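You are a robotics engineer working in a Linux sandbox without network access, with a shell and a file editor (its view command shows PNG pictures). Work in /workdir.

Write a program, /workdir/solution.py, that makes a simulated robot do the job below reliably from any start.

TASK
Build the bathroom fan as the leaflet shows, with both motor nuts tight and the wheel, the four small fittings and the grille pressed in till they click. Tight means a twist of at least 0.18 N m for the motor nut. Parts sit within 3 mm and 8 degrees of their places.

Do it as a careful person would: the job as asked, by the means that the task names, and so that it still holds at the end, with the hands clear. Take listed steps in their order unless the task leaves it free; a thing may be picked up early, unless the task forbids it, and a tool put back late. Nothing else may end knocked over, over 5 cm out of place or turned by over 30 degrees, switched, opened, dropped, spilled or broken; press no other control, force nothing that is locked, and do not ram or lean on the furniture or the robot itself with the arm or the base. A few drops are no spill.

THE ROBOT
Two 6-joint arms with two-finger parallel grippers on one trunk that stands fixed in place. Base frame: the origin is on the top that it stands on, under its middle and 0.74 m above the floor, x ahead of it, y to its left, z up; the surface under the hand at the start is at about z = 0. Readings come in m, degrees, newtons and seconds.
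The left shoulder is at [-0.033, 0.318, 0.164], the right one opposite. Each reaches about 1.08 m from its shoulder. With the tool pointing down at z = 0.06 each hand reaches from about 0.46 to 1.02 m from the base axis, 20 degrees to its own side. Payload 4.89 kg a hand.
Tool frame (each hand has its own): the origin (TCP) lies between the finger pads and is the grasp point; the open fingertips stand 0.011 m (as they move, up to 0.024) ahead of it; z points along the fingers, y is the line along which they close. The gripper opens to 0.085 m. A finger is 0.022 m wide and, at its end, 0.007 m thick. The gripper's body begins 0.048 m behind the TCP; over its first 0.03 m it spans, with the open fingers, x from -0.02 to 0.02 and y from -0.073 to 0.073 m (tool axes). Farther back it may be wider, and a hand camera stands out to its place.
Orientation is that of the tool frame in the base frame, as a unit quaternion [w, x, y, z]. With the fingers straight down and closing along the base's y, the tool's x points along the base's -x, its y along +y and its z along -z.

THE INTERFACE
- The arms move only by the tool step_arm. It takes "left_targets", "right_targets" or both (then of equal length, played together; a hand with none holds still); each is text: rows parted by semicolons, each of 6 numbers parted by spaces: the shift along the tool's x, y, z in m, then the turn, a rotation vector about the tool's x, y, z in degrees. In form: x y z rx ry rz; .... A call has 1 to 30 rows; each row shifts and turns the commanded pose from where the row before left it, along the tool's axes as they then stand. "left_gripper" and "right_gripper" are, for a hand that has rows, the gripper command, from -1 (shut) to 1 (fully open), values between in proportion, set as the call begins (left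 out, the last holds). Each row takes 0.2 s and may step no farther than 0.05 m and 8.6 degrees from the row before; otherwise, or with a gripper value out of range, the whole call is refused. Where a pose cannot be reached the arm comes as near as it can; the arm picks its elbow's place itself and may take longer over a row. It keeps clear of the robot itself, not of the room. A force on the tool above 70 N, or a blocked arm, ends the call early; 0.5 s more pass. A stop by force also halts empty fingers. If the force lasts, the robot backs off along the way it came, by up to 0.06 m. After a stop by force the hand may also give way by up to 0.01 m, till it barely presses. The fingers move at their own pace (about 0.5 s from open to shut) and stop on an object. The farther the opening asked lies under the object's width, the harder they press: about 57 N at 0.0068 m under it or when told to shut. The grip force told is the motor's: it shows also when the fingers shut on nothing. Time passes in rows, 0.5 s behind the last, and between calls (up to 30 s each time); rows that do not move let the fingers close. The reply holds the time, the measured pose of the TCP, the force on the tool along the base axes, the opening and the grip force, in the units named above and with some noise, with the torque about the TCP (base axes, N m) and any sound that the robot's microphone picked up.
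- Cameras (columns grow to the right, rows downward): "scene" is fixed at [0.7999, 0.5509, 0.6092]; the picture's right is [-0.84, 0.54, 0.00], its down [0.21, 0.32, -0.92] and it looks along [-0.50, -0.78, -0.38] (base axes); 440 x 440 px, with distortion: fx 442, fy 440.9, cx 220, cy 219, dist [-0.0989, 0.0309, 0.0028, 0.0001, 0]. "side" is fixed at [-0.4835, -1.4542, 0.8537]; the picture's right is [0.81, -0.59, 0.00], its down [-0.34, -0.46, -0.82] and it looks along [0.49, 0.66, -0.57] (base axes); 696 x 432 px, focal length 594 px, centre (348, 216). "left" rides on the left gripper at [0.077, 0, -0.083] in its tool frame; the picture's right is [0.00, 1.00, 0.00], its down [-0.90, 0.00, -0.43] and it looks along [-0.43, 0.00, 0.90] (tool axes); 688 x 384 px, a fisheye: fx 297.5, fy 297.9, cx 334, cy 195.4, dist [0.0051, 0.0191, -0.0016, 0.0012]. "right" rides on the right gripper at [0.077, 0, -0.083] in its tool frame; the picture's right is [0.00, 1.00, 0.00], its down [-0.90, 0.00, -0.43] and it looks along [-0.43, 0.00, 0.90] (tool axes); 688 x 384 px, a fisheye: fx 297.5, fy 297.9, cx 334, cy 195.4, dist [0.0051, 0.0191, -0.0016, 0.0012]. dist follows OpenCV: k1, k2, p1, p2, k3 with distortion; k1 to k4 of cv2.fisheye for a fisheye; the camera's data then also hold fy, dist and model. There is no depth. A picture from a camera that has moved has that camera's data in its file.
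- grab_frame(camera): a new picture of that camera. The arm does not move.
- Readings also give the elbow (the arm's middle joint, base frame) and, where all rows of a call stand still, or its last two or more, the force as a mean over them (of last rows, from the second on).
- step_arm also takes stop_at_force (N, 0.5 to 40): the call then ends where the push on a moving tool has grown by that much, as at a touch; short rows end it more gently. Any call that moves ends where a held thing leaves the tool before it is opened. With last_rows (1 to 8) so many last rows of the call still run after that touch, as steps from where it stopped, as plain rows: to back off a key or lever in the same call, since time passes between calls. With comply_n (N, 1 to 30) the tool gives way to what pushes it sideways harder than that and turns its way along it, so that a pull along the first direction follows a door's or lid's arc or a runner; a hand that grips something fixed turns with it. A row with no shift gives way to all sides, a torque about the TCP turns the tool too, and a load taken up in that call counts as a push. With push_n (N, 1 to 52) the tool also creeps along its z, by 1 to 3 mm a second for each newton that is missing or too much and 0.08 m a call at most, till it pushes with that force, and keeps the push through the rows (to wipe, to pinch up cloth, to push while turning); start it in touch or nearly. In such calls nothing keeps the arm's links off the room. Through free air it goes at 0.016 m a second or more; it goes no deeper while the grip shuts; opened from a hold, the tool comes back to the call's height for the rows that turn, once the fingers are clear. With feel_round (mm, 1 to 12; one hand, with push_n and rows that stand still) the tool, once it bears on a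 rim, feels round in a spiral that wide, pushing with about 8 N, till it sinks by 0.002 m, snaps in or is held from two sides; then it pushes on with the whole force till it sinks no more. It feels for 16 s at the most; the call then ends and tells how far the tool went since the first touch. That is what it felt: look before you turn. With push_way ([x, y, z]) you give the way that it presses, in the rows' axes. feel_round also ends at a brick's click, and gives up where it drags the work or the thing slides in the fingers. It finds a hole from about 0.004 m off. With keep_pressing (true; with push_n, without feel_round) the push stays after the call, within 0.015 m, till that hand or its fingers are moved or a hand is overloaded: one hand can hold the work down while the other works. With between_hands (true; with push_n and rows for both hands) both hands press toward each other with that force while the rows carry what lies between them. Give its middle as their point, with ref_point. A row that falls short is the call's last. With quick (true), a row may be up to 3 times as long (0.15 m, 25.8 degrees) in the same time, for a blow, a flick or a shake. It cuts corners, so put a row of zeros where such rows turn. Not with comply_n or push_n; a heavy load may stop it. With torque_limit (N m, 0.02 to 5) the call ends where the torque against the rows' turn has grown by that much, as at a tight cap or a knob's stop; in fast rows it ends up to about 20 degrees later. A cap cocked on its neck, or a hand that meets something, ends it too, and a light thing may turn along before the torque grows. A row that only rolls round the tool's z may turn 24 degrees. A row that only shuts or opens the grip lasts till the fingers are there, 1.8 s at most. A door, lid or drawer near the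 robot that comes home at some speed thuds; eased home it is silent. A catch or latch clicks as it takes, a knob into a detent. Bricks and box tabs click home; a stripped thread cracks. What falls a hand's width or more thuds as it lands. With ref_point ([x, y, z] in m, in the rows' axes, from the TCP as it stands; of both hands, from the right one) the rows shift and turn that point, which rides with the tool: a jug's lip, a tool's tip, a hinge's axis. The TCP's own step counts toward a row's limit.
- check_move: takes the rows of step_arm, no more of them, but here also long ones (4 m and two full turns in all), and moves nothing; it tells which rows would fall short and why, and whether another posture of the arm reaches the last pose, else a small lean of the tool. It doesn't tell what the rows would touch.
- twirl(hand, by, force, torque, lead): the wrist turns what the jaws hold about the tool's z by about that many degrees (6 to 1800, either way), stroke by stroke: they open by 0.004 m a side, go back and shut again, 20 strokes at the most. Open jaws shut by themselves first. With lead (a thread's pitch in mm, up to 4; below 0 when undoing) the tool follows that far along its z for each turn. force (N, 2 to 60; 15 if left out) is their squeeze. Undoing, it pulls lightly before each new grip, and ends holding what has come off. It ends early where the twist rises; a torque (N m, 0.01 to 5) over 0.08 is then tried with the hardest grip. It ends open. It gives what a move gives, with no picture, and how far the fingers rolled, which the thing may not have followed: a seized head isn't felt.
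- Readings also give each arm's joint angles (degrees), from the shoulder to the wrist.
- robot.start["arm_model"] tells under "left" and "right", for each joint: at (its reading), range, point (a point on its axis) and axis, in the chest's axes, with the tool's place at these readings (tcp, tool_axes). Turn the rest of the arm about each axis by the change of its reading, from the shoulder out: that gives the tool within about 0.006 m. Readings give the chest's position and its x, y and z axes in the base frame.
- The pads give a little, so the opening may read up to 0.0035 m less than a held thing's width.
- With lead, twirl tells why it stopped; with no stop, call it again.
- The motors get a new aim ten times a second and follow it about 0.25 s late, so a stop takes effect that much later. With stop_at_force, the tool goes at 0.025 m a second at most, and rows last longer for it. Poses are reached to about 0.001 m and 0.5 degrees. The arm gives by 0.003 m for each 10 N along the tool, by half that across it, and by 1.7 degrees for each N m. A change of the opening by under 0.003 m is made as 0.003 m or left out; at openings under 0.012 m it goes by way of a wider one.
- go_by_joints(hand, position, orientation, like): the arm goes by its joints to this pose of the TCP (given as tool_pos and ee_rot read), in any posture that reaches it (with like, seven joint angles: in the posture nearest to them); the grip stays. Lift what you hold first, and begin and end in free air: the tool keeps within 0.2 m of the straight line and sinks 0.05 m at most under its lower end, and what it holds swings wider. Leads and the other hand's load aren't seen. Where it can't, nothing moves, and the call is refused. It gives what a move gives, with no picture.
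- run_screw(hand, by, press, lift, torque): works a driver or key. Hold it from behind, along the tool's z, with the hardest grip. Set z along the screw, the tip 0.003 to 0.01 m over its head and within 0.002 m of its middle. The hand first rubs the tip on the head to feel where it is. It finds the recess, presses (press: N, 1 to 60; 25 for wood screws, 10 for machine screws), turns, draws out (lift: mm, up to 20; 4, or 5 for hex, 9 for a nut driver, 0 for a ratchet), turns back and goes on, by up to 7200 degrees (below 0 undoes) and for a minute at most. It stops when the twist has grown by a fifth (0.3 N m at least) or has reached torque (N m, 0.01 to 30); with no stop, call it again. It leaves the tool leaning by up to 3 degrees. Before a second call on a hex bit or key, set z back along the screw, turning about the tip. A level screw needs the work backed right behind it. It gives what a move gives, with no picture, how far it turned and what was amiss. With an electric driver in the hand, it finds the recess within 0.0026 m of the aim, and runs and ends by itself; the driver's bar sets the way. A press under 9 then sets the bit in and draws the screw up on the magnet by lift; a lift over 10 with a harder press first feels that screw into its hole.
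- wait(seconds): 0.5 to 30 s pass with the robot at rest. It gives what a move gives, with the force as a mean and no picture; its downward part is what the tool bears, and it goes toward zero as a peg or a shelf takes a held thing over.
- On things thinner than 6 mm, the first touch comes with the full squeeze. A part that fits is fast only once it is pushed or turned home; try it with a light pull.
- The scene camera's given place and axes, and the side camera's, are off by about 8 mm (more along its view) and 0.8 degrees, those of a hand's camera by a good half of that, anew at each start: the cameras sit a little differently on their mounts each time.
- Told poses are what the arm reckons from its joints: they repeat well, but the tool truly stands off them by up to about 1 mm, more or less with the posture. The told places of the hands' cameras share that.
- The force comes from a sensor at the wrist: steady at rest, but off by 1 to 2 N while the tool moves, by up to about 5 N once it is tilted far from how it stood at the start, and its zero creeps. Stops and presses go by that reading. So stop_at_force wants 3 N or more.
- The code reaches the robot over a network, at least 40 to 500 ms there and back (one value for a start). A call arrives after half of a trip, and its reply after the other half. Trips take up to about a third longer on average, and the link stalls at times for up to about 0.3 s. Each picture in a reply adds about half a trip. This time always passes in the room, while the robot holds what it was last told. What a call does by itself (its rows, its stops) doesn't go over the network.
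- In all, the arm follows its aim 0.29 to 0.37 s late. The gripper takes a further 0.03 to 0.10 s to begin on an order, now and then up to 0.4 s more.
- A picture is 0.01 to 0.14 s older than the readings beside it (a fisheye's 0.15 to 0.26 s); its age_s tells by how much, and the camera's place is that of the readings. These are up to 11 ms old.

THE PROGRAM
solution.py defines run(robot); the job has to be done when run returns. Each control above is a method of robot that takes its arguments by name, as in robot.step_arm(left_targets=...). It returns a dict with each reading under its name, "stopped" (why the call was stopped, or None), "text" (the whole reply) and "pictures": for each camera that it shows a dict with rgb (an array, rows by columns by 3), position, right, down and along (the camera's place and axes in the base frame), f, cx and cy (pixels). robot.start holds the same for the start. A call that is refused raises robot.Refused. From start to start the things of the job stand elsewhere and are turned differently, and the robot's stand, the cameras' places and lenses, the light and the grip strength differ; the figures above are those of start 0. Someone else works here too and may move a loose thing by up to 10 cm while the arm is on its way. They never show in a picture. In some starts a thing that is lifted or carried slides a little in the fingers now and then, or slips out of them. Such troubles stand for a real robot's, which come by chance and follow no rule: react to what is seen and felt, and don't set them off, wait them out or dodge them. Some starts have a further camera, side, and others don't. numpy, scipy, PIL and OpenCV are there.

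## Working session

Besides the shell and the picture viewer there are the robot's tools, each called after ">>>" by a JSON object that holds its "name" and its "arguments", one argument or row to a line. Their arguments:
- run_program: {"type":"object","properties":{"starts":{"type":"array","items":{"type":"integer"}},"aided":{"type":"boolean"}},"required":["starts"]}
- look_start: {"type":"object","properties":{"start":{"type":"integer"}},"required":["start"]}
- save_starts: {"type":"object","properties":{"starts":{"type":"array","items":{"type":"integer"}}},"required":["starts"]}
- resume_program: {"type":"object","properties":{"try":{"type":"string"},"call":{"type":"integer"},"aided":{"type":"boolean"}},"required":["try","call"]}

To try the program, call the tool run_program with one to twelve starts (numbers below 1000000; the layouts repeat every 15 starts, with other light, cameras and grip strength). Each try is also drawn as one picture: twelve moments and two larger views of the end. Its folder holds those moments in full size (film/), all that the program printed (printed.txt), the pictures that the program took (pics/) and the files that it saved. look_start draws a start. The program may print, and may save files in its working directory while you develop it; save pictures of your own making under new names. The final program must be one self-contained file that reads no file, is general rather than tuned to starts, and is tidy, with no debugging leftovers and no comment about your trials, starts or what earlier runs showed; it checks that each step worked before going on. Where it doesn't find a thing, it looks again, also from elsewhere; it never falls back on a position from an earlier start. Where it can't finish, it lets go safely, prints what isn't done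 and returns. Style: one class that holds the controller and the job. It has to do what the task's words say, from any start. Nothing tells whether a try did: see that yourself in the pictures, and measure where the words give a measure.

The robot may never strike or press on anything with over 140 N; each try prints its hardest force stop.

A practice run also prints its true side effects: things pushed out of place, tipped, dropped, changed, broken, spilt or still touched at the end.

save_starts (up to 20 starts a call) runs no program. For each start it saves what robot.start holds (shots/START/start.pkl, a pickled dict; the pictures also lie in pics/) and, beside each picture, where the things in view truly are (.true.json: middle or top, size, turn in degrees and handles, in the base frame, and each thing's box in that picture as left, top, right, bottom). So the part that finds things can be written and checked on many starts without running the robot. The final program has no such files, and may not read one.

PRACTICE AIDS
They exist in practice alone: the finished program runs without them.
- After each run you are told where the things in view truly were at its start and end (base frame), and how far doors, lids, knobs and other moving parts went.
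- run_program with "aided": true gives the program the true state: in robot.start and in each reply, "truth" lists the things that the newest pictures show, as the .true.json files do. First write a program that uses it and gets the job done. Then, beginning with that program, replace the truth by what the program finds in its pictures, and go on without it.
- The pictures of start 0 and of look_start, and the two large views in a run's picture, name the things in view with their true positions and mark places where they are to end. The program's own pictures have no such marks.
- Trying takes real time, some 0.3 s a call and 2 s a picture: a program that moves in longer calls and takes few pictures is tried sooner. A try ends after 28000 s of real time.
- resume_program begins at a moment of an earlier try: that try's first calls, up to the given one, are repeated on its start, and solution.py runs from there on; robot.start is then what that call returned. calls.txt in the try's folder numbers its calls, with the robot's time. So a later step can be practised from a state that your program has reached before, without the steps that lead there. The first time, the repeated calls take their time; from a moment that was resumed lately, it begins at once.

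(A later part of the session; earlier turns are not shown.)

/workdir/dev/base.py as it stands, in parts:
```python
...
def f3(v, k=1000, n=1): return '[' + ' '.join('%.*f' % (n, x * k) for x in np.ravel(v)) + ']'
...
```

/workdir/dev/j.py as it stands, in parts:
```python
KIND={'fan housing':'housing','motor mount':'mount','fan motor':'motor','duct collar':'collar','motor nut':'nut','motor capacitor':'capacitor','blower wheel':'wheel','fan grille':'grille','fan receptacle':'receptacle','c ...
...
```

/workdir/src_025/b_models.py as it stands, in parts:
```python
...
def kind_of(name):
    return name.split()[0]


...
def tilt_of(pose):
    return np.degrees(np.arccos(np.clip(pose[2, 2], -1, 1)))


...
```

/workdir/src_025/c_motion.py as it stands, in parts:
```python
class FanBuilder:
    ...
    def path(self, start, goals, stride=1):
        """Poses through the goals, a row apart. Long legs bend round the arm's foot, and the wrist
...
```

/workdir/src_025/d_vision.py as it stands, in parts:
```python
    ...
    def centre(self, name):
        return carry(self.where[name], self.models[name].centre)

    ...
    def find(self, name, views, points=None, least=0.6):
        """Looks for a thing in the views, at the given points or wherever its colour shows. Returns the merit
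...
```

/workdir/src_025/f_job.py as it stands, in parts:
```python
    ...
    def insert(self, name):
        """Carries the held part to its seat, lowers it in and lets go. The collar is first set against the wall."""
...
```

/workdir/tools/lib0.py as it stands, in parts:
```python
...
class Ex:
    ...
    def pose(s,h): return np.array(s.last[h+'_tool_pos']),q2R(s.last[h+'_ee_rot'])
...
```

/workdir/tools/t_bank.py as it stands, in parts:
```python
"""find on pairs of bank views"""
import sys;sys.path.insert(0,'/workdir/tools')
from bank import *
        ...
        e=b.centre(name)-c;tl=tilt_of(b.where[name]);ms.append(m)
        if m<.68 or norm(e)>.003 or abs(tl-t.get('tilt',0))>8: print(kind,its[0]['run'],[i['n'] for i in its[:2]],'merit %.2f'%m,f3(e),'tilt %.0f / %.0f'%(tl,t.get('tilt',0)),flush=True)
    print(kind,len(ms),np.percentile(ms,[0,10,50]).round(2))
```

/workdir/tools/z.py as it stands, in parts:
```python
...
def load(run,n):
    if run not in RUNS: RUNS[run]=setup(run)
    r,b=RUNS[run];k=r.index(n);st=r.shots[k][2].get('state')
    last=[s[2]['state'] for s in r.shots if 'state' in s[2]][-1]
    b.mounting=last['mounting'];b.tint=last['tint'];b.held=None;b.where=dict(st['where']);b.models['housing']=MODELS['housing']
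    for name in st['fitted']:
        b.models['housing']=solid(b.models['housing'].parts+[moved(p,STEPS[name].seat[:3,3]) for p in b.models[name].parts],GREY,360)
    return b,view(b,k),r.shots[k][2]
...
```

>>> {"name": "run_program", "arguments": {
  "starts": [42,43,44,45,46,47,48,49,50,51,52,54],
  "aided": true
}}

```text
start 42: the program ran to its end; ended at 1052 s after 612 calls; force stops 0; side effects: none; picture: runs/025_start42/film.png
truly, at the start (base frame, m): fan housing middle [0.293, -0.583, 0.041], turned -161.0 degrees; motor mount middle [0.138, -0.256, 0.006], turned 50.0 degrees; fan motor middle [0.325, -0.855, 0.038], turned -90.0 degrees; motor mount middle [0.132, -0.133, 0.006], turned -79.0 degrees; duct collar middle [0.462, -0.975, 0.051], turned -66.0 degrees; motor nut middle [0.073, -0.255, 0.008], turned 145.0 degrees; motor capacitor middle [0.355, -0.993, 0.019], turned -3.0 degrees; motor nut middle [0.233, -0.39, 0.014], turned -90.0 degrees; blower wheel middle [0.432, -0.825, 0.019], turned -90.0 degrees; fan grille middle [0.383, -0.3, 0.023], turned -90.0 degrees; fan receptacle middle [0.273, -0.78, 0.016], turned 109.0 degrees; cable gland middle [0.124, -0.866, 0.014], turned 47.0 degrees; humidity sensor middle [0.234, -0.992, 0.016], turned -42.0 degrees; fan parts board middle [0.35, -0.89, 0.006], turned -90.0 degrees; fan grille board middle [0.35, -0.3, 0.006], turned -90.0 degrees
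truly, at the end (base frame, m): fan housing middle [0.294, -0.579, 0.041], turned -161.0 degrees; motor mount middle [0.239, -0.599, 0.026], turned -35.0 degrees; fan motor middle [0.297, -0.578, 0.04], turned 20.0 degrees; motor mount middle [0.356, -0.557, 0.026], turned -163.0 degrees; duct collar middle [0.183, -0.618, 0.048], turned -161.0 degrees; motor nut middle [0.357, -0.557, 0.042], turned 64.0 degrees; motor capacitor middle [0.378, -0.624, 0.058], turned 84.0 degrees; motor nut middle [0.24, -0.599, 0.042], turned -127.0 degrees; blower wheel middle [0.297, -0.578, 0.067], turned -85.0 degrees; fan grille middle [0.298, -0.578, 0.092], turned -160.0 degrees; fan receptacle middle [0.331, -0.492, 0.055], turned 20.0 degrees; cable gland middle [0.218, -0.532, 0.054], turned -128.0 degrees; humidity sensor middle [0.265, -0.664, 0.056], turned 20.0 degrees; fan grille board middle [0.35, -0.3, 0.006], turned -90.0 degrees; fan leaflet middle [0.636, -0.594, 0.133], turned -89.0 degrees; fan parts board middle [0.35, -0.89, 0.006], turned -90.0 degrees
The fan is built.

start 43: the program ran to its end; ended at 867 s after 534 calls; force stops 0; side effects: none; picture: runs/025_start43/film.png
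truly, at the start (base frame, m): fan housing middle [0.315, -0.605, 0.041], turned -17.0 degrees; motor mount middle [0.156, -0.316, 0.006], turned 145.0 degrees; fan motor middle [0.325, -0.855, 0.038], turned -90.0 degrees; motor mount middle [0.285, -0.133, 0.006], turned -116.0 degrees; duct collar middle [0.41, -0.951, 0.051], turned -88.0 degrees; motor nut middle [0.16, -0.148, 0.008], turned -167.0 degrees; motor capacitor middle [0.325, -0.982, 0.025], turned -90.0 degrees; motor nut middle [0.246, -0.371, 0.014], turned 171.0 degrees; blower wheel middle [0.432, -0.825, 0.019], turned -90.0 degrees; fan grille middle [0.383, -0.3, 0.023], turned -90.0 degrees; fan receptacle middle [0.232, -0.825, 0.016], turned 119.0 degrees; cable gland middle [0.156, -0.889, 0.014], turned 56.0 degrees; humidity sensor middle [0.268, -0.967, 0.016], turned -110.0 degrees; fan parts board middle [0.35, -0.89, 0.006], turned -90.0 degrees; orange crew t-shirt middle [0.192, 0.143, 0.044], its own corners (two of the hem, then the upper outer ends) [[0.098, 0.135, 0.003], [0.202, 0.162, 0.002], [0.111, 0.014, 0.012], [0.123, 0.202, 0.001]], the middle of its top edge [0.302, 0.111, 0.004], 12% lying open; fan grille board middle [0.35, -0.3, 0.006], turned -90.0 degrees
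truly, at the end (base frame, m): fan housing middle [0.314, -0.602, 0.041], turned -17.0 degrees; motor mount middle [0.25, -0.583, 0.026], turned 142.0 degrees; fan motor middle [0.309, -0.601, 0.04], turned -16.0 degrees; motor mount middle [0.369, -0.619, 0.026], turned 153.0 degrees; duct collar middle [0.427, -0.636, 0.048], turned -17.0 degrees; motor nut middle [0.25, -0.583, 0.042], turned 166.0 degrees; motor capacitor middle [0.272, -0.517, 0.059], turned -107.0 degrees; motor nut middle [0.369, -0.619, 0.042], turned 111.0 degrees; blower wheel middle [0.309, -0.601, 0.067], turned -92.0 degrees; fan grille middle [0.31, -0.601, 0.092], turned 164.0 degrees; fan receptacle middle [0.232, -0.651, 0.055], turned -16.0 degrees; cable gland middle [0.347, -0.685, 0.054], turned 23.0 degrees; humidity sensor middle [0.387, -0.551, 0.056], turned -16.0 degrees; fan parts board middle [0.35, -0.89, 0.006], turned -90.0 degrees; fan leaflet middle [0.627, -0.459, 0.133], turned -87.0 degrees; fan grille board middle [0.35, -0.3, 0.006], turned -90.0 degrees
The fan is built.

start 44: the program ran to its end; ended at 904 s after 543 calls; force stops 0; side effects: none; picture: runs/025_start44/film.png
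truly, at the start (base frame, m): fan housing middle [0.317, -0.598, 0.041], turned -40.0 degrees; motor mount middle [0.134, -0.251, 0.006], turned -34.0 degrees; fan motor middle [0.325, -0.855, 0.038], turned -90.0 degrees; motor mount middle [0.271, -0.141, 0.006], turned 92.0 degrees; duct collar middle [0.432, -0.959, 0.051], turned -90.0 degrees; motor nut middle [0.187, -0.163, 0.008], turned -77.0 degrees; motor capacitor middle [0.325, -0.982, 0.025], turned -90.0 degrees; motor nut middle [0.233, -0.39, 0.014], turned -90.0 degrees; blower wheel middle [0.432, -0.825, 0.019], turned -90.0 degrees; fan grille middle [0.372, -0.302, 0.023], turned 0.0 degrees; fan receptacle middle [0.242, -0.805, 0.021], turned -90.0 degrees; cable gland middle [0.13, -0.985, 0.014], turned 30.0 degrees; humidity sensor middle [0.264, -1.0, 0.016], turned 168.0 degrees; fan parts board middle [0.35, -0.89, 0.006], turned -90.0 degrees; fan grille board middle [0.35, -0.3, 0.006], turned -90.0 degrees; orange crew t-shirt middle [0.192, 0.143, 0.044], its own corners (two of the hem, then the upper outer ends) [[0.098, 0.135, 0.003], [0.202, 0.162, 0.002], [0.111, 0.014, 0.012], [0.123, 0.202, 0.001]], the middle of its top edge [0.302, 0.111, 0.004], 12% lying open
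truly, at the end (base frame, m): fan housing middle [0.314, -0.597, 0.041], turned -40.0 degrees; motor mount middle [0.358, -0.634, 0.026], turned 57.0 degrees; fan motor middle [0.311, -0.595, 0.04], turned -40.0 degrees; motor mount middle [0.263, -0.555, 0.026], turned 24.0 degrees; duct collar middle [0.404, -0.673, 0.048], turned -40.0 degrees; motor nut middle [0.358, -0.635, 0.042], turned -112.0 degrees; motor capacitor middle [0.31, -0.502, 0.059], turned -105.0 degrees; motor nut middle [0.263, -0.555, 0.042], turned 77.0 degrees; blower wheel middle [0.311, -0.595, 0.067], turned -100.0 degrees; fan grille middle [0.311, -0.595, 0.092], turned -40.0 degrees; fan receptacle middle [0.22, -0.61, 0.055], turned -40.0 degrees; cable gland middle [0.312, -0.687, 0.054], turned -27.0 degrees; humidity sensor middle [0.402, -0.58, 0.056], turned 140.0 degrees; fan leaflet middle [0.629, -0.613, 0.133], turned -91.0 degrees; fan grille board middle [0.35, -0.3, 0.006], turned -90.0 degrees; fan parts board middle [0.35, -0.89, 0.006], turned -90.0 degrees
mount 1: it does not sit in the fingers as it should
capacitor: it has left the fingers
The fan is built.

start 45: the program ran to its end; ended at 1066 s after 679 calls; force stops 0; side effects: none; picture: runs/025_start45/film.png
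truly, at the start (base frame, m): fan housing middle [0.349, -0.568, 0.041], turned -86.0 degrees; motor mount middle [0.095, -0.319, 0.006], turned -152.0 degrees; fan motor middle [0.325, -0.855, 0.038], turned -90.0 degrees; motor mount middle [0.083, -0.178, 0.006], turned 159.0 degrees; duct collar middle [0.44, -0.949, 0.051], turned -124.0 degrees; motor nut middle [0.265, -0.13, 0.008], turned -90.0 degrees; motor capacitor middle [0.308, -0.976, 0.019], turned -60.0 degrees; motor nut middle [0.233, -0.373, 0.014], turned 159.0 degrees; blower wheel middle [0.432, -0.825, 0.019], turned -90.0 degrees; fan grille middle [0.383, -0.3, 0.023], turned -90.0 degrees; fan receptacle middle [0.242, -0.805, 0.021], turned -90.0 degrees; cable gland middle [0.147, -0.971, 0.014], turned 29.0 degrees; humidity sensor middle [0.242, -0.97, 0.022], turned -90.0 degrees; fan parts board middle [0.35, -0.89, 0.006], turned -90.0 degrees
truly, at the end (base frame, m): fan housing middle [0.344, -0.566, 0.041], turned -83.0 degrees; motor mount middle [0.351, -0.624, 0.026], turned -132.0 degrees; fan motor middle [0.344, -0.562, 0.04], turned -83.0 degrees; motor mount middle [0.336, -0.5, 0.026], turned 11.0 degrees; duct collar middle [0.358, -0.683, 0.048], turned -83.0 degrees; motor nut middle [0.336, -0.5, 0.042], turned 132.0 degrees; motor capacitor middle [0.407, -0.494, 0.059], turned 3.0 degrees; motor nut middle [0.351, -0.623, 0.042], turned 100.0 degrees; blower wheel middle [0.344, -0.562, 0.067], turned -87.0 degrees; fan grille middle [0.344, -0.561, 0.092], turned -83.0 degrees; fan receptacle middle [0.267, -0.51, 0.055], turned -84.0 degrees; cable gland middle [0.281, -0.629, 0.054], turned 52.0 degrees; humidity sensor middle [0.42, -0.613, 0.056],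 turned -83.0 degrees; fan leaflet middle [0.618, -0.555, 0.133], turned -89.0 degrees; fan grille board middle [0.35, -0.3, 0.006], turned -90.0 degrees; fan parts board middle [0.35, -0.89, 0.006], turned -90.0 degrees
nut 2: it has left the fingers
gland: it has left the fingers
collar: it has left the fingers
The fan is built.

start 46: the program ran to its end; ended at 924 s after 560 calls; force stops 0; side effects: none; picture: runs/025_start46/film.png
truly, at the start (base frame, m): fan housing middle [0.355, -0.613, 0.041], turned -82.0 degrees; motor mount middle [0.096, -0.297, 0.006], turned 83.0 degrees; fan motor middle [0.33, -0.859, 0.038], turned -88.0 degrees; motor mount middle [0.271, -0.143, 0.006], turned -10.0 degrees; duct collar middle [0.441, -0.959, 0.051], turned -88.0 degrees; motor nut middle [0.186, -0.282, 0.008], turned -165.0 degrees; motor capacitor middle [0.349, -1.007, 0.019], turned 153.0 degrees; motor nut middle [0.233, -0.39, 0.014], turned -90.0 degrees; blower wheel middle [0.435, -0.825, 0.019], turned -88.0 degrees; fan grille middle [0.383, -0.3, 0.023], turned -90.0 degrees; fan receptacle middle [0.263, -0.815, 0.016], turned -142.0 degrees; cable gland middle [0.117, -0.946, 0.014], turned 61.0 degrees; humidity sensor middle [0.251, -0.977, 0.022], turned -88.0 degrees; fan parts board middle [0.356, -0.893, 0.006], turned -88.0 degrees; orange crew t-shirt middle [0.192, 0.143, 0.044], its own corners (two of the hem, then the upper outer ends) [[0.098, 0.135, 0.003], [0.202, 0.162, 0.002], [0.111, 0.014, 0.012], [0.123, 0.202, 0.001]], the middle of its top edge [0.302, 0.111, 0.004], 12% lying open; fan grille board middle [0.35, -0.3, 0.006], turned -90.0 degrees
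truly, at the end (base frame, m): fan housing middle [0.356, -0.614, 0.041], turned -82.0 degrees; motor mount middle [0.365, -0.671, 0.026], turned 100.0 degrees; fan motor middle [0.356, -0.611, 0.04], turned -82.0 degrees; motor mount middle [0.347, -0.548, 0.026], turned -168.0 degrees; duct collar middle [0.373, -0.731, 0.048], turned -82.0 degrees; motor nut middle [0.347, -0.549, 0.042], turned 88.0 degrees; motor capacitor middle [0.417, -0.541, 0.059], turned -31.0 degrees; motor nut middle [0.364, -0.672, 0.042], turned 79.0 degrees; blower wheel middle [0.356, -0.611, 0.067], turned -91.0 degrees; fan grille middle [0.356, -0.61, 0.092], turned -82.0 degrees; fan receptacle middle [0.278, -0.56, 0.055], turned -82.0 degrees; cable gland middle [0.295, -0.679, 0.054], turned 114.0 degrees; humidity sensor middle [0.433, -0.66, 0.056], turned -82.0 degrees; fan leaflet middle [0.629, -0.576, 0.133], turned -92.0 degrees; fan parts board middle [0.356, -0.893, 0.006], turned -88.0 degrees; fan grille board middle [0.352, -0.3, 0.006], turned -90.0 degrees
The fan is built.

start 47: the program ran to its end; ended at 919 s after 577 calls; force stops 0; side effects: none; picture: runs/025_start47/film.png
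truly, at the start (base frame, m): fan housing middle [0.348, -0.606, 0.041], turned -94.0 degrees; motor mount middle [0.284, -0.141, 0.006], turned -20.0 degrees; fan motor middle [0.332, -0.846, 0.038], turned 93.0 degrees; motor mount middle [0.241, -0.147, 0.006], turned -10.0 degrees; duct collar middle [0.427, -0.976, 0.051], turned 1.0 degrees; motor nut middle [0.221, -0.195, 0.014], turned 149.0 degrees; motor capacitor middle [0.371, -1.005, 0.019], turned 128.0 degrees; motor nut middle [0.241, -0.358, 0.014], turned -84.0 degrees; blower wheel middle [0.43, -0.833, 0.019], turned -87.0 degrees; fan grille middle [0.383, -0.3, 0.023], turned -90.0 degrees; fan receptacle middle [0.251, -0.796, 0.016], turned 68.0 degrees; cable gland middle [0.217, -0.92, 0.02], turned -57.0 degrees; humidity sensor middle [0.249, -0.989, 0.022], turned -87.0 degrees; fan parts board middle [0.352, -0.903, 0.006], turned -87.0 degrees; orange crew t-shirt middle [0.192, 0.143, 0.044], its own corners (two of the hem, then the upper outer ends) [[0.098, 0.135, 0.003], [0.202, 0.162, 0.002], [0.111, 0.014, 0.012], [0.123, 0.202, 0.001]], the middle of its top edge [0.302, 0.111, 0.004], 12% lying open; fan grille board middle [0.35, -0.3, 0.006], turned -90.0 degrees
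truly, at the end (base frame, m): fan housing middle [0.349, -0.602, 0.041], turned -94.0 degrees; motor mount middle [0.344, -0.659, 0.026], turned -22.0 degrees; fan motor middle [0.349, -0.597, 0.04], turned 86.0 degrees; motor mount middle [0.354, -0.536, 0.026], turned 169.0 degrees; duct collar middle [0.34, -0.72, 0.048], turned -94.0 degrees; motor nut middle [0.354, -0.536, 0.042], turned 12.0 degrees; motor capacitor middle [0.424, -0.544, 0.059], turned 163.0 degrees; motor nut middle [0.344, -0.66, 0.042], turned 83.0 degrees; blower wheel middle [0.349, -0.597, 0.067], turned -91.0 degrees; fan grille middle [0.349, -0.598, 0.092], turned -95.0 degrees; fan receptacle middle [0.284, -0.533, 0.055], turned 85.0 degrees; cable gland middle [0.274, -0.652, 0.054], turned -2.0 degrees; humidity sensor middle [0.414, -0.663, 0.056], turned -95.0 degrees; fan leaflet middle [0.629, -0.569, 0.133], turned -92.0 degrees; fan grille board middle [0.35, -0.3, 0.006], turned -90.0 degrees; fan parts board middle [0.352, -0.902, 0.006], turned -87.0 degrees
The fan is built.

start 48: the program ran to its end; ended at 875 s after 445 calls; force stops 0; side effects: none; picture: runs/025_start48/film.png
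truly, at the start (base frame, m): fan housing middle [0.334, -0.601, 0.041], turned 24.0 degrees; motor mount middle [0.139, -0.232, 0.006], turned 101.0 degrees; fan motor middle [0.325, -0.855, 0.038], turned -90.0 degrees; motor mount middle [0.254, -0.141, 0.006], turned -61.0 degrees; duct collar middle [0.453, -0.975, 0.051], turned 70.0 degrees; motor nut middle [0.185, -0.312, 0.008], turned 155.0 degrees; motor capacitor middle [0.344, -0.981, 0.019], turned 123.0 degrees; motor nut middle [0.233, -0.39, 0.014], turned -90.0 degrees; blower wheel middle [0.432, -0.825, 0.019], turned -90.0 degrees; fan grille middle [0.383, -0.3, 0.023], turned -90.0 degrees; fan receptacle middle [0.242, -0.805, 0.021], turned -90.0 degrees; cable gland middle [0.128, -0.917, 0.014], turned -32.0 degrees; humidity sensor middle [0.28, -0.97, 0.016], turned -90.0 degrees; fan parts board middle [0.35, -0.89, 0.006], turned -90.0 degrees; fan grille board middle [0.35, -0.3, 0.006], turned -90.0 degrees
truly, at the end (base frame, m): fan housing middle [0.335, -0.6, 0.041], turned 23.0 degrees; motor mount middle [0.388, -0.578, 0.026], turned 64.0 degrees; fan motor middle [0.331, -0.602, 0.04], turned 23.0 degrees; motor mount middle [0.274, -0.627, 0.026], turned -136.0 degrees; duct collar middle [0.453, -0.975, 0.051], turned 70.0 degrees; motor nut middle [0.19, -0.254, 0.013], turned -90.0 degrees; motor capacitor middle [0.346, -0.979, 0.019], turned 43.0 degrees; motor nut middle [0.274, -0.626, 0.042], turned -106.0 degrees; blower wheel middle [0.432, -0.825, 0.019], turned -90.0 degrees; fan grille middle [0.382, -0.3, 0.023], turned -90.0 degrees; fan receptacle middle [0.242, -0.805, 0.021], turned -90.0 degrees; cable gland middle [0.128, -0.917, 0.014], turned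 -32.0 degrees; humidity sensor middle [0.28, -0.97, 0.016], turned -90.0 degrees; fan grille board middle [0.349, -0.3, 0.006], turned -90.0 degrees; orange crew t-shirt middle [0.192, 0.143, 0.044], its own corners (two of the hem, then the upper outer ends) [[0.098, 0.135, 0.003], [0.202, 0.162, 0.002], [0.111, 0.014, 0.012], [0.123, 0.202, 0.001]], the middle of its top edge [0.302, 0.111, 0.004], 12% lying open
nut 2: it has left the fingers
nut 2: it has left the fingers
nut 2: it does not sit in the fingers as it should
nut 2: it has left the fingers
nut 2: there is no room to take it
nut 2: there is no room to take it
nut 2: there is no room to take it
nut 2: there is no room to take it
nut 2: there is no room to take it
nut 2: there is no room to take it
Not done: nut 2, wheel, gland, receptacle, sensor, capacitor, collar, grille

start 49: the program ran to its end; ended at 1186 s after 682 calls; force stops 0; side effects: none; picture: runs/025_start49/film.png
truly, at the start (base frame, m): fan housing middle [0.304, -0.58, 0.041], turned 168.0 degrees; motor mount middle [0.245, -0.334, 0.012], turned -18.0 degrees; fan motor middle [0.325, -0.855, 0.038], turned -90.0 degrees; motor mount middle [0.271, -0.143, 0.006], turned 65.0 degrees; duct collar middle [0.423, -0.99, 0.051], turned -67.0 degrees; motor nut middle [0.081, -0.281, 0.008], turned -176.0 degrees; motor capacitor middle [0.281, -0.985, 0.019], turned 47.0 degrees; motor nut middle [0.233, -0.39, 0.014], turned -90.0 degrees; blower wheel middle [0.436, -0.81, 0.019], turned 101.0 degrees; fan grille middle [0.383, -0.3, 0.023], turned -90.0 degrees; fan receptacle middle [0.272, -0.808, 0.016], turned -58.0 degrees; cable gland middle [0.131, -0.864, 0.014], turned -53.0 degrees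; humidity sensor middle [0.242, -0.97, 0.022], turned -90.0 degrees; fan parts board middle [0.35, -0.89, 0.006], turned -90.0 degrees; orange crew t-shirt middle [0.192, 0.143, 0.044], its own corners (two of the hem, then the upper outer ends) [[0.098, 0.135, 0.003], [0.202, 0.162, 0.002], [0.111, 0.014, 0.012], [0.123, 0.202, 0.001]], the middle of its top edge [0.302, 0.111, 0.004], 12% lying open; fan grille board middle [0.35, -0.3, 0.006], turned -90.0 degrees
truly, at the end (base frame, m): fan housing middle [0.303, -0.576, 0.041], turned 168.0 degrees; motor mount middle [0.368, -0.59, 0.026], turned -68.0 degrees; fan motor middle [0.307, -0.577, 0.04], turned -12.0 degrees; motor mount middle [0.247, -0.564, 0.026], turned 25.0 degrees; duct collar middle [0.188, -0.55, 0.048], turned 168.0 degrees; motor nut middle [0.368, -0.59, 0.042], turned 53.0 degrees; motor capacitor middle [0.351, -0.659, 0.059], turned -92.0 degrees; motor nut middle [0.247, -0.563, 0.042], turned -114.0 degrees; blower wheel middle [0.307, -0.577, 0.067], turned 106.0 degrees; fan grille middle [0.307, -0.577, 0.092], turned 167.0 degrees; fan receptacle middle [0.381, -0.521, 0.055], turned -12.0 degrees; cable gland middle [0.264, -0.496, 0.054], turned -97.0 degrees; humidity sensor middle [0.234, -0.632, 0.056], turned -12.0 degrees; fan leaflet middle [0.627, -0.593, 0.133], turned -91.0 degrees; fan grille board middle [0.35, -0.3, 0.006], turned -90.0 degrees; fan parts board middle [0.35, -0.89, 0.006], turned -90.0 degrees
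mount 2: it is no longer there
nut 2: it has left the fingers
nut 2: it has left the fingers
collar: it does not find its way in
collar: this grip does not suit its seat
grille: it does not find its way in
The fan is built.

start 50: the program ran to its end; ended at 1030 s after 579 calls; force stops 0; side effects: none; picture: runs/025_start50/film.png
truly, at the start (base frame, m): fan housing middle [0.355, -0.595, 0.041], turned 150.0 degrees; motor mount middle [0.126, -0.295, 0.006], turned 92.0 degrees; fan motor middle [0.325, -0.855, 0.038], turned -90.0 degrees; motor mount middle [0.265, -0.147, 0.006], turned 105.0 degrees; duct collar middle [0.438, -0.96, 0.051], turned 27.0 degrees; motor nut middle [0.065, -0.302, 0.008], turned -29.0 degrees; motor capacitor middle [0.355, -0.982, 0.019], turned 118.0 degrees; motor nut middle [0.233, -0.39, 0.014], turned -90.0 degrees; blower wheel middle [0.432, -0.825, 0.019], turned -90.0 degrees; fan grille middle [0.383, -0.3, 0.023], turned -90.0 degrees; fan receptacle middle [0.303, -0.972, 0.016], turned 24.0 degrees; cable gland middle [0.229, -0.902, 0.02], turned -171.0 degrees; humidity sensor middle [0.242, -0.97, 0.022], turned -90.0 degrees; fan parts board middle [0.35, -0.89, 0.006], turned -90.0 degrees; fan grille board middle [0.35, -0.3, 0.006], turned -90.0 degrees; orange crew t-shirt middle [0.192, 0.143, 0.044], its own corners (two of the hem, then the upper outer ends) [[0.098, 0.135, 0.003], [0.202, 0.162, 0.002], [0.111, 0.014, 0.012], [0.123, 0.202, 0.001]], the middle of its top edge [0.302, 0.111, 0.004], 12% lying open
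truly, at the end (base frame, m): fan housing middle [0.353, -0.597, 0.041], turned 150.0 degrees; motor mount middle [0.41, -0.63, 0.026], turned 146.0 degrees; fan motor middle [0.357, -0.599, 0.04], turned -30.0 degrees; motor mount middle [0.303, -0.568, 0.026], turned -25.0 degrees; duct collar middle [0.251, -0.539, 0.048], turned 150.0 degrees; motor nut middle [0.303, -0.569, 0.042], turned 5.0 degrees; motor capacitor middle [0.374, -0.691, 0.059], turned 33.0 degrees; motor nut middle [0.411, -0.63, 0.042], turned -160.0 degrees; blower wheel middle [0.357, -0.599, 0.067], turned -90.0 degrees; fan grille middle [0.357, -0.6, 0.092], turned 150.0 degrees; fan receptacle middle [0.444, -0.569, 0.055], turned -30.0 degrees; cable gland middle [0.34, -0.509, 0.054], turned 129.0 degrees; humidity sensor middle [0.27, -0.63, 0.056], turned 150.0 degrees; fan leaflet middle [0.621, -0.584, 0.133], turned -90.0 degrees; fan parts board middle [0.35, -0.89, 0.006], turned -90.0 degrees; fan grille board middle [0.35, -0.3, 0.006], turned -90.0 degrees
The fan is built.

start 51: the program ran to its end; ended at 985 s after 552 calls; force stops 0; side effects: none; picture: runs/025_start51/film.png
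truly, at the start (base frame, m): fan housing middle [0.357, -0.604, 0.041], turned 151.0 degrees; motor mount middle [0.097, -0.281, 0.006], turned -108.0 degrees; fan motor middle [0.325, -0.855, 0.038], turned -90.0 degrees; motor mount middle [0.215, -0.136, 0.006], turned 100.0 degrees; duct collar middle [0.416, -0.974, 0.051], turned 1.0 degrees; motor nut middle [0.063, -0.194, 0.008], turned 177.0 degrees; motor capacitor middle [0.334, -1.004, 0.019], turned 40.0 degrees; motor nut middle [0.233, -0.39, 0.014], turned -90.0 degrees; blower wheel middle [0.434, -0.859, 0.019], turned 92.0 degrees; fan grille middle [0.383, -0.3, 0.023], turned -90.0 degrees; fan receptacle middle [0.242, -0.805, 0.021], turned -90.0 degrees; cable gland middle [0.169, -0.895, 0.014], turned -76.0 degrees; humidity sensor middle [0.25, -1.003, 0.016], turned 1.0 degrees; fan parts board middle [0.35, -0.89, 0.006], turned -90.0 degrees; fan grille board middle [0.35, -0.3, 0.006], turned -90.0 degrees
truly, at the end (base frame, m): fan housing middle [0.354, -0.605, 0.041], turned 151.0 degrees; motor mount middle [0.412, -0.637, 0.026], turned -63.0 degrees; motor mount middle [0.304, -0.577, 0.026], turned -4.0 degrees; duct collar middle [0.251, -0.548, 0.048], turned 151.0 degrees; motor nut middle [0.412, -0.637, 0.042], turned 76.0 degrees; motor capacitor middle [0.376, -0.698, 0.059], turned -108.0 degrees; motor nut middle [0.304, -0.577, 0.042], turned -157.0 degrees; blower wheel middle [0.357, -0.607, 0.067], turned 93.0 degrees; fan grille middle [0.358, -0.607, 0.092], turned 151.0 degrees; fan receptacle middle [0.444, -0.575, 0.055], turned 150.0 degrees; cable gland middle [0.34, -0.517, 0.054], turned -137.0 degrees; humidity sensor middle [0.272, -0.639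, 0.056], turned -29.0 degrees; fan leaflet middle [0.629, -0.557, 0.133], turned -92.0 degrees; fan parts board middle [0.35, -0.89, 0.006], turned -90.0 degrees; fan grille board middle [0.35, -0.3, 0.006], turned -90.0 degrees; orange crew t-shirt middle [0.192, 0.143, 0.044], its own corners (two of the hem, then the upper outer ends) [[0.098, 0.135, 0.003], [0.202, 0.162, 0.002], [0.111, 0.014, 0.012], [0.123, 0.202, 0.001]], the middle of its top edge [0.302, 0.111, 0.004], 12% lying open
The fan is built.

start 52: the program ran to its end; ended at 1131 s after 712 calls; force stops 0; side effects: none; picture: runs/025_start52/film.png
truly, at the start (base frame, m): fan housing middle [0.368, -0.596, 0.041], turned -88.0 degrees; motor mount middle [0.16, -0.139, 0.006], turned 84.0 degrees; fan motor middle [0.325, -0.855, 0.038], turned -90.0 degrees; motor mount middle [0.253, -0.135, 0.006], turned 65.0 degrees; duct collar middle [0.408, -0.93, 0.051], turned 94.0 degrees; motor nut middle [0.19, -0.278, 0.01], turned 24.0 degrees; motor capacitor middle [0.284, -0.966, 0.019], turned 117.0 degrees; motor nut middle [0.232, -0.394, 0.014], turned -90.0 degrees; blower wheel middle [0.432, -0.825, 0.019], turned -90.0 degrees; fan grille middle [0.383, -0.305, 0.023], turned -90.0 degrees; fan receptacle middle [0.24, -0.791, 0.016], turned 76.0 degrees; cable gland middle [0.15, -0.845, 0.014], turned 135.0 degrees; humidity sensor middle [0.242, -0.97, 0.022], turned -90.0 degrees; fan parts board middle [0.35, -0.89, 0.006], turned -90.0 degrees; orange crew t-shirt middle [0.192, 0.143, 0.044], its own corners (two of the hem, then the upper outer ends) [[0.098, 0.135, 0.003], [0.202, 0.162, 0.002], [0.111, 0.014, 0.012], [0.123, 0.202, 0.001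]], the middle of its top edge [0.302, 0.111, 0.004], 12% lying open; fan grille board middle [0.35, -0.305, 0.006], turned -90.0 degrees
truly, at the end (base frame, m): fan housing middle [0.366, -0.595, 0.041], turned -88.0 degrees; motor mount middle [0.364, -0.529, 0.026], turned -79.0 degrees; fan motor middle [0.365, -0.591, 0.04], turned -88.0 degrees; motor mount middle [0.368, -0.653, 0.026], turned -7.0 degrees; duct collar middle [0.371, -0.713, 0.048], turned -88.0 degrees; motor nut middle [0.368, -0.652, 0.042], turned -162.0 degrees; motor capacitor middle [0.434, -0.529, 0.058], turned -129.0 degrees; motor nut middle [0.364, -0.529, 0.042], turned 156.0 degrees; blower wheel middle [0.365, -0.591, 0.067], turned -88.0 degrees; fan grille middle [0.366, -0.591, 0.092], turned -88.0 degrees; fan receptacle middle [0.294, -0.533, 0.055], turned 92.0 degrees; cable gland middle [0.298, -0.653, 0.054], turned -178.0 degrees; humidity sensor middle [0.438, -0.648, 0.056], turned 92.0 degrees; fan leaflet middle [0.626, -0.557, 0.133], turned -93.0 degrees; fan grille board middle [0.352, -0.305, 0.006], turned -91.0 degrees; fan parts board middle [0.35, -0.89, 0.006], turned -90.0 degrees
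capacitor: it has left the fingers
capacitor: it has left the fingers
The fan is built.

start 54: the program ran to its end; ended at 1026 s after 576 calls; force stops 0; side effects: none; picture: runs/025_start54/film.png
truly, at the start (base frame, m): fan housing middle [0.349, -0.59, 0.041], turned 76.0 degrees; motor mount middle [0.292, -0.14, 0.006], turned 68.0 degrees; fan motor middle [0.325, -0.855, 0.038], turned -90.0 degrees; motor mount middle [0.139, -0.148, 0.006], turned 96.0 degrees; duct collar middle [0.406, -0.951, 0.051], turned 144.0 degrees; motor nut middle [0.087, -0.268, 0.008], turned -43.0 degrees; motor capacitor middle [0.29, -0.987, 0.019], turned 123.0 degrees; motor nut middle [0.233, -0.39, 0.014], turned -90.0 degrees; blower wheel middle [0.432, -0.825, 0.019], turned -90.0 degrees; fan grille middle [0.383, -0.3, 0.023], turned -90.0 degrees; fan receptacle middle [0.269, -0.779, 0.016], turned -178.0 degrees; cable gland middle [0.066, -0.941, 0.014], turned 150.0 degrees; humidity sensor middle [0.242, -0.97, 0.022], turned -90.0 degrees; fan parts board middle [0.35, -0.89, 0.006], turned -90.0 degrees; orange crew t-shirt middle [0.192, 0.143, 0.044], its own corners (two of the hem, then the upper outer ends) [[0.098, 0.135, 0.003], [0.202, 0.162, 0.002], [0.111, 0.014, 0.012], [0.123, 0.202, 0.001]], the middle of its top edge [0.302, 0.111, 0.004], 12% lying open; fan grille board middle [0.35, -0.3, 0.006], turned -90.0 degrees
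truly, at the end (base frame, m): fan housing middle [0.347, -0.591, 0.041], turned 75.0 degrees; motor mount middle [0.362, -0.535, 0.026], turned 54.0 degrees; fan motor middle [0.347, -0.596, 0.04], turned -105.0 degrees; motor mount middle [0.331, -0.655, 0.026], turned -78.0 degrees; duct collar middle [0.378, -0.477, 0.048], turned 75.0 degrees; motor nut middle [0.33, -0.655, 0.042], turned 99.0 degrees; motor capacitor middle [0.263, -0.636, 0.059], turned 152.0 degrees; motor nut middle [0.362, -0.536, 0.042], turned 157.0 degrees; blower wheel middle [0.347, -0.596, 0.067], turned -91.0 degrees; fan grille middle [0.346, -0.596, 0.092], turned -105.0 degrees; fan receptacle middle [0.399, -0.671, 0.055], turned 76.0 degrees; cable gland middle [0.429, -0.555, 0.054], turned -175.0 degrees; humidity sensor middle [0.294, -0.52, 0.056], turned -105.0 degrees; fan leaflet middle [0.63, -0.616, 0.133], turned -92.0 degrees; fan parts board middle [0.35, -0.89, 0.006], turned -90.0 degrees; fan grille board middle [0.35, -0.3, 0.006], turned -90.0 degrees
The fan is built.
```

```bash
cd /workdir
awk '/===== nut 2/{f=1} f' runs/025_start48/log.txt | grep ">>\|left the tool" | cut -c1-170 | head -48
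```

```text
   >> nut 2 0 
   >> nut 2 0 
   >> nut 2 0.7453 [151.7 -257.5 7.5] tilt 0 yaw -0.0 | err [0.7 1.5 -0.5] tilt 0 yaw 154.0
   >> load 0.6132 [151.7 -258.0 7.9] tilt 0 yaw 0.1 slid [0.0 -0.4 -0.1] | err [0.7 1.0 -0.1] tilt 0 yaw 154.0
   >> load 0.7281 [151.7 -257.7 6.6] tilt 4 yaw 0.0 slid [-0.6 -0.2 1.1] | err [0.7 1.3 -1.4] tilt 0 yaw 154.0
211 t388 R x3  [177.5 -214.1 149.6] yaw 60.2 z[-0.17 -0.29 -0.94] F [-0.1 0.5 -1.4] Tz -0.01 g 16.9/0 stopped in row 3 (right hand): the held thing left the tool; the com
   >> nut 2 TROUBLE it has left the fingers 0 
   >> nut 2 sought 0.6863 [192.8 -252.3 10.4] tilt 15 yaw 107.2 | err [0.8 0.7 -3.6] tilt 134 yaw -35.0
   >> nut 2 seated -0.2303 [388.0 -576.6 41.8] tilt 0 yaw 23.5 | err [114.0 49.4 -0.2] tilt 0 yaw -106.0
   >> nut 2 0.5012 [190.5 -252.4 7.6] tilt 0 yaw -180.0 | err [-1.5 0.6 -6.5] tilt 134 yaw -35.0
   >> nut 2 0.5171 [193.6 -247.5 12.2] tilt 90 yaw 4.7 | err [1.6 5.5 -1.8] tilt 134 yaw -35.0
   >> nut 2 0.519 [193.6 -256.7 12.2] tilt 90 yaw 177.8 | err [1.6 -3.7 -1.8] tilt 134 yaw -35.0
   >> nut 2 0.6483 [192.2 -251.4 14.3] tilt 136 yaw 93.0 | err [0.2 1.6 0.3] tilt 134 yaw -35.0
   >> nut 2 0.4993 
   >> load 0.7025 [191.9 -252.2 16.7] tilt 136 yaw 88.9 slid [0.6 0.6 0.0] | err [0.9 0.8 2.7] tilt 134 yaw -39.0
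247 t455 R x1 {'stop_at_force': 12} [199.3 -252.8 48.8] yaw -1.1 z[-0.27 0.01 -0.96] F [-0.2 -0.6 -1.0] Tz -0.06 g 17.9/0 stopped in row 1 (right hand): the held thing le
   >> nut 2 TROUBLE it has left the fingers 0 
   >> nut 2 sought 0.6401 [193.9 -253.2 12.2] tilt 90 yaw -176.0 | err [1.9 -1.2 -1.8] tilt 134 yaw -52.0
   >> nut 2 seated -0.2212 [388.0 -576.5 40.3] tilt 0 yaw 23.5 | err [114.0 49.5 -1.7] tilt 0 yaw -106.0
   >> nut 2 0.5854 [192.9 -249.7 7.6] tilt 0 yaw -180.0 | err [0.9 2.3 -6.5] tilt 134 yaw -52.0
   >> nut 2 0.5859 [193.6 -247.6 12.2] tilt 90 yaw -8.4 | err [1.6 4.4 -1.8] tilt 134 yaw -52.0
   >> nut 2 0.5812 [193.2 -250.7 7.6] tilt 0 yaw 0.0 | err [1.2 1.3 -6.4] tilt 134 yaw -52.0
   >> nut 2 TROUBLE it does not sit in the fingers as it should 0 
   >> housing 0.8104 [335.7 -599.4 41.0] tilt 0 yaw 23.4 | err [0.7 0.6 0.0] tilt 0 yaw 23.0
   >> foot 0 [59.9 -419.8 115.0] tilt 0 yaw 0.0
   >> housing 0 [335.7 -599.4 41.0] tilt 0 yaw 23.4 | err [0.7 0.6 0.0] tilt 0 yaw 23.0
   >> board 1 0 [349.0 -298.7 6.0] tilt 0 yaw 90.4 | err [0.0 1.3 0.0] tilt 0 yaw -90.0
   >> board 2 0 [351.0 -889.4 6.0] tilt 0 yaw 90.1 | err [1.0 0.6 0.0] tilt 0 yaw -90.0
   >> nut 2 0 [187.8 -251.1 12.2] tilt 90 yaw 86.7 | err [0.8 1.9 -0.8] tilt 90 yaw -90.0
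   >> wheel 0 [433.5 -824.3 19.0] tilt 0 yaw -180.0 | err [1.5 0.7 0.0] tilt 0 yaw -90.0
   >> gland 0 [129.2 -917.3 14.0] tilt 0 yaw -180.0 | err [1.2 -0.3 0.0] tilt 0 yaw -32.0
   >> receptacle 0 [243.0 -804.7 21.0] tilt 0 yaw 91.0 | err [1.0 0.3 0.0] tilt 0 yaw -90.0
   >> sensor 0 [281.3 -969.3 16.0] tilt 90 yaw -89.9 | err [1.3 0.7 -0.0] tilt 90 yaw -90.0
   >> capacitor 0 [346.3 -977.9 18.6] tilt 90 yaw -136.5 | err [0.3 1.1 -0.4] tilt 90 yaw 43.0
   >> collar 0 [455.1 -974.2 50.5] tilt 0 yaw 70.4 | err [2.1 0.8 -0.5] tilt 0 yaw 70.0
   >> grille 0 [382.3 -298.7 22.5] tilt 0 yaw 90.2 | err [0.3 1.3 -0.5] tilt 0 yaw -90.0
   >> nut 2 sought 0.8715 [187.9 -252.2 12.2] tilt 90 yaw 89.3 | err [0.9 0.8 -0.8] tilt 90 yaw -90.0
   >> nut 2 seated -0.2173 [388.4 -576.3 40.6] tilt 0 yaw 23.4 | err [114.4 49.7 -1.4] tilt 0 yaw -106.0
   >> nut 2 0.8547 [192.7 -251.8 12.2] tilt 90 yaw -90.5 | err [5.7 1.2 -0.8] tilt 90 yaw -90.0
   >> nut 2 0.7506 [192.6 -252.7 12.2] tilt 90 yaw -89.1 | err [5.6 0.3 -0.8] tilt 90 yaw -90.0
   >> nut 2 0.6702 [191.5 -252.4 12.2] tilt 90 yaw -89.1 | err [4.5 0.6 -0.8] tilt 90 yaw -90.0
   >> nut 2 0.6504 [192.5 -252.2 12.2] tilt 90 yaw -89.5 | err [5.5 0.8 -0.8] tilt 90 yaw -90.0
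   >> nut 2 0.688 [191.6 -252.6 12.2] tilt 90 yaw -89.5 | err [4.6 0.4 -0.8] tilt 90 yaw -90.0
   >> nut 2 0.6853 [191.6 -252.6 12.2] tilt 90 yaw -89.4 | err [4.6 0.4 -0.8] tilt 90 yaw -90.0
   >> load 0.6333 [193.2 -252.4 12.8] tilt 90 yaw -89.5 slid [-1.1 -0.2 -1.5] | err [6.2 -0.4 -0.2] tilt 90 yaw -90.0
   >> load 0.8272 [193.2 -252.4 15.9] tilt 88 yaw -89.5 slid [1.1 -0.2 -3.6] | err [6.2 -0.4 2.9] tilt 90 yaw -90.0
344 t673 R x3  [202.2 -252.7 142.0] yaw 0.8 z[-0.70 -0.01 -0.71] F [0.3 0.1 -1.4] Tz -0.07 g 17.7/0 stopped in row 3 (right hand): the held thing left the tool; the comma
   >> nut 2 TROUBLE it has left the fingers 0 
```

```bash
cd /workdir && awk '/^344 t673/{f=1} f' runs/025_start48/log.txt | grep ">> nut 2" | cut -c1-150 | head -12; awk '/===== nut 2/{f=1} f' runs/025_start48/log.txt | grep " pic " | awk '{printf "%s ",$1}'; echo; sed -n 30,45p tools/z.py
```

```text
   >> nut 2 TROUBLE it has left the fingers 0 
   >> nut 2 sought 0.8349 [191.3 -253.7 12.2] tilt 90 yaw 90.4 | err [1.3 0.3 -0.8] tilt 90 yaw -90.0
   >> nut 2 seated -0.2318 [388.5 -576.4 41.9] tilt 0 yaw 23.4 | err [114.5 49.6 -0.1] tilt 0 yaw -106.0
   >> nut 2 TROUBLE there is no room to take it 0 
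   >> nut 2 sought 0.8109 [191.6 -253.4 12.2] tilt 90 yaw 91.0 | err [1.6 0.6 -0.8] tilt 90 yaw -90.0
   >> nut 2 seated -0.219 [388.5 -576.3 41.3] tilt 0 yaw 23.4 | err [114.5 49.7 -0.7] tilt 0 yaw -106.0
   >> nut 2 TROUBLE there is no room to take it 0 
   >> nut 2 0 [190.6 -252.8 12.2] tilt 90 yaw 89.0 | err [0.6 1.2 -0.8] tilt 90 yaw -90.0
   >> nut 2 sought 0.9099 [191.3 -253.6 12.2] tilt 90 yaw 89.8 | err [1.3 0.4 -0.8] tilt 90 yaw -90.0
   >> nut 2 seated -0.2245 [388.4 -576.5 40.7] tilt 0 yaw 23.4 | err [114.4 49.5 -1.3] tilt 0 yaw -106.0
   >> nut 2 TROUBLE there is no room to take it 0 
   >> nut 2 sought 0.8564 [191.5 -253.7 12.2] tilt 90 yaw 90.2 | err [1.5 0.3 -0.8] tilt 90 yaw -90.0
195 199 203 209 215 218 222 226 230 235 240 246 251 254 258 262 266 272 277 280 283 286 289 292 295 298 301 305 308 312 316 320 325 330 335 342 348 351 355 358 362 365 368 371 374 377 380 383 386 390 393 397 400 404 407 411 414 417 420 423 426 429 432 435 439 442 
        else: print(run,[(n,round(float(d),2)) for n,d,t in c]);continue
        for n,d,t in c:
            b,v,rep=load(run,n);ims.append(label(crop(v,np.array(t['centre']),half,size)[0],f"{n} d{d*1000:.0f} t{t.get('tilt',0):.0f} y{t['yaw']:.0f}"))
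    if ims: show(sheet(ims,cols))
```

```bash
cd /workdir && python3 tools/z.py nut 28 190 6 025_start48:215,218,222,226,230,240,246,251,258,262,266,272,305,312,316,320,335,342,348,351
```

```text
(no output)
```

View /workdir/view/a.png

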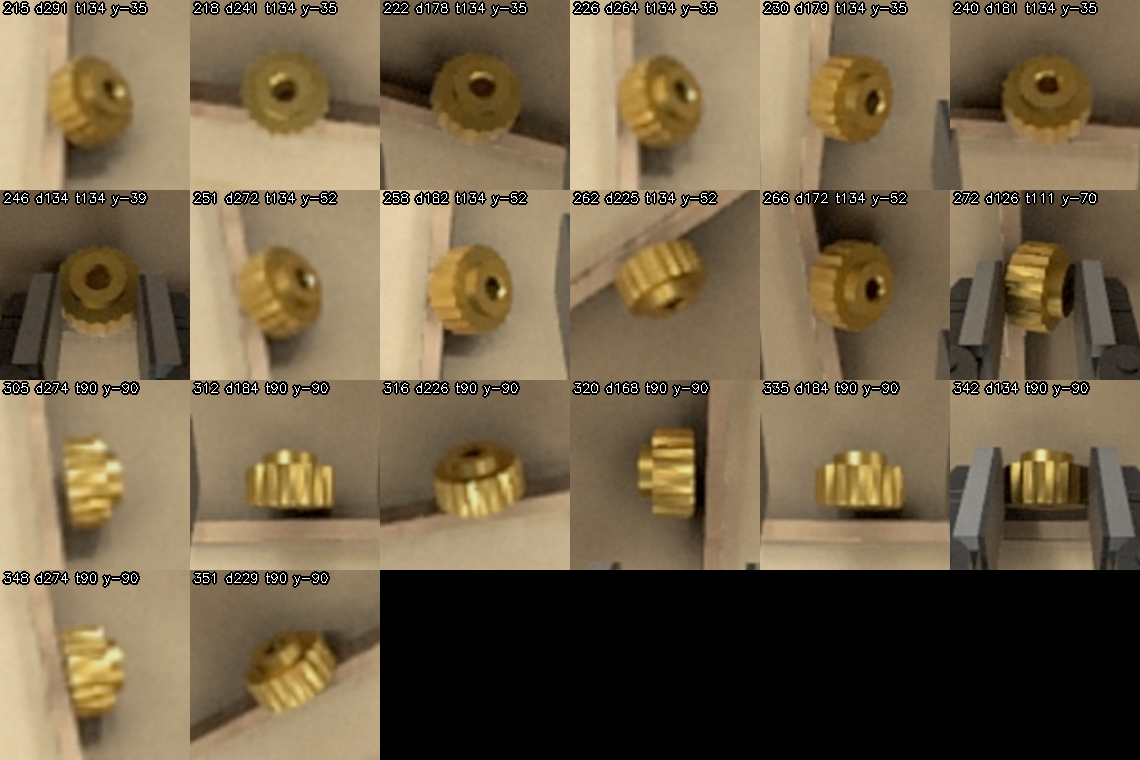

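```bash
cd /workdir && cat tools/t_bank.py | head -40; cat > tools/t_case.py <<'E'
"""python3 tools/t_case.py RUN name shots,shots ... : find() on given stored views, against the truth"""
import sys;sys.path.insert(0,'/workdir/tools')
from z import *
run,name=sys.argv[1:3]
for a in sys.argv[3:]:
    V=[]
    for n in a.split(','): b,v,rep=load(run,n);V.append(v)
    c0=b.centre(name) if name in b.where else None
    T=[t for t in rep['truth'] if KIND.get(t['name'])==kind_of(name)]
    t=min(T,key=lambda t:norm(np.subtract(t['centre'],v.pose[:3,3])));p=np.array(t['centre']) if c0 is None else c0
    t0=time.time();m=b.find(name,V,[p],least=0.3)
    print(a,'merit %.2f'%m,'err',f3(b.centre(name)-t['centre']),'tilt %.0f/%s'%(tilt_of(b.where[name]),t.get('tilt')),'%.1fs'%(time.time()-t0),flush=True)
E
python3 tools/t_case.py 025_start48 'nut 2' 215,218 222,226 222,226,230 251,254 258,262 258,262,266 305,308 312 312,316 312,316,320 348,351
```

```text
"""find on pairs of bank views"""
import sys;sys.path.insert(0,'/workdir/tools')
from bank import *
import copy
for kind in sys.argv[1:]:
    B=bank(kind);G={};name=kind+' 1' if kind in('mount','nut') else kind
    for it in B: G.setdefault((it['run'],tuple(np.round(it['t']['centre'],3)),round(it['t'].get('tilt',0)/10)),[]).append(it)
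    bad=0;n=0;ms=[]
    for key,its in G.items():
        vs=[]
        for it in its[:3]: b,v=restore(it);vs.append(v)
        b.fitted=[];t=its[0]['t'];c=np.array(t['centre'])
        if len(vs)==1 and t.get('tilt',0)<10 and n%3: n+=1;continue
        m=b.find(name,vs[:2],[c+(.001,-.002,0)],least=0);n+=1
        if name not in b.where: print(kind,key,'none');continue
        e=b.centre(name)-c;tl=tilt_of(b.where[name]);ms.append(m)
        if m<.68 or norm(e)>.003 or abs(tl-t.get('tilt',0))>8: print(kind,its[0]['run'],[i['n'] for i in its[:2]],'merit %.2f'%m,f3(e),'tilt %.0f / %.0f'%(tl,t.get('tilt',0)),flush=True)
    print(kind,len(ms),np.percentile(ms,[0,10,50]).round(2))
215,218 merit 0.70 err [0.9 0.6 -3.7] tilt 15/134 2.4s
222,226 merit 0.63 err [0.6 1.4 0.3] tilt 136/134 2.4s
222,226,230 merit 0.52 err [1.6 -3.7 -1.8] tilt 90/134 3.2s
251,254 merit 0.82 err [0.2 0.4 -0.4] tilt 137/134 2.3s
258,262 merit 0.59 err [1.6 4.4 -1.8] tilt 90/134 2.3s
258,262,266 merit 0.58 err [1.2 1.3 -6.4] tilt 0/134 3.1s
305,308 merit 0.87 err [0.8 0.8 -0.8] tilt 90/90 0.7s
312 merit 0.85 err [5.7 1.2 -0.8] tilt 90/90 0.3s
312,316 merit 0.75 err [5.6 0.3 -0.8] tilt 90/90 0.8s
312,316,320 merit 0.67 err [4.5 0.6 -0.8] tilt 90/90 3.1s
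348,351 merit 0.83 err [1.3 0.3 -0.8] tilt 90/90 0.9s
```

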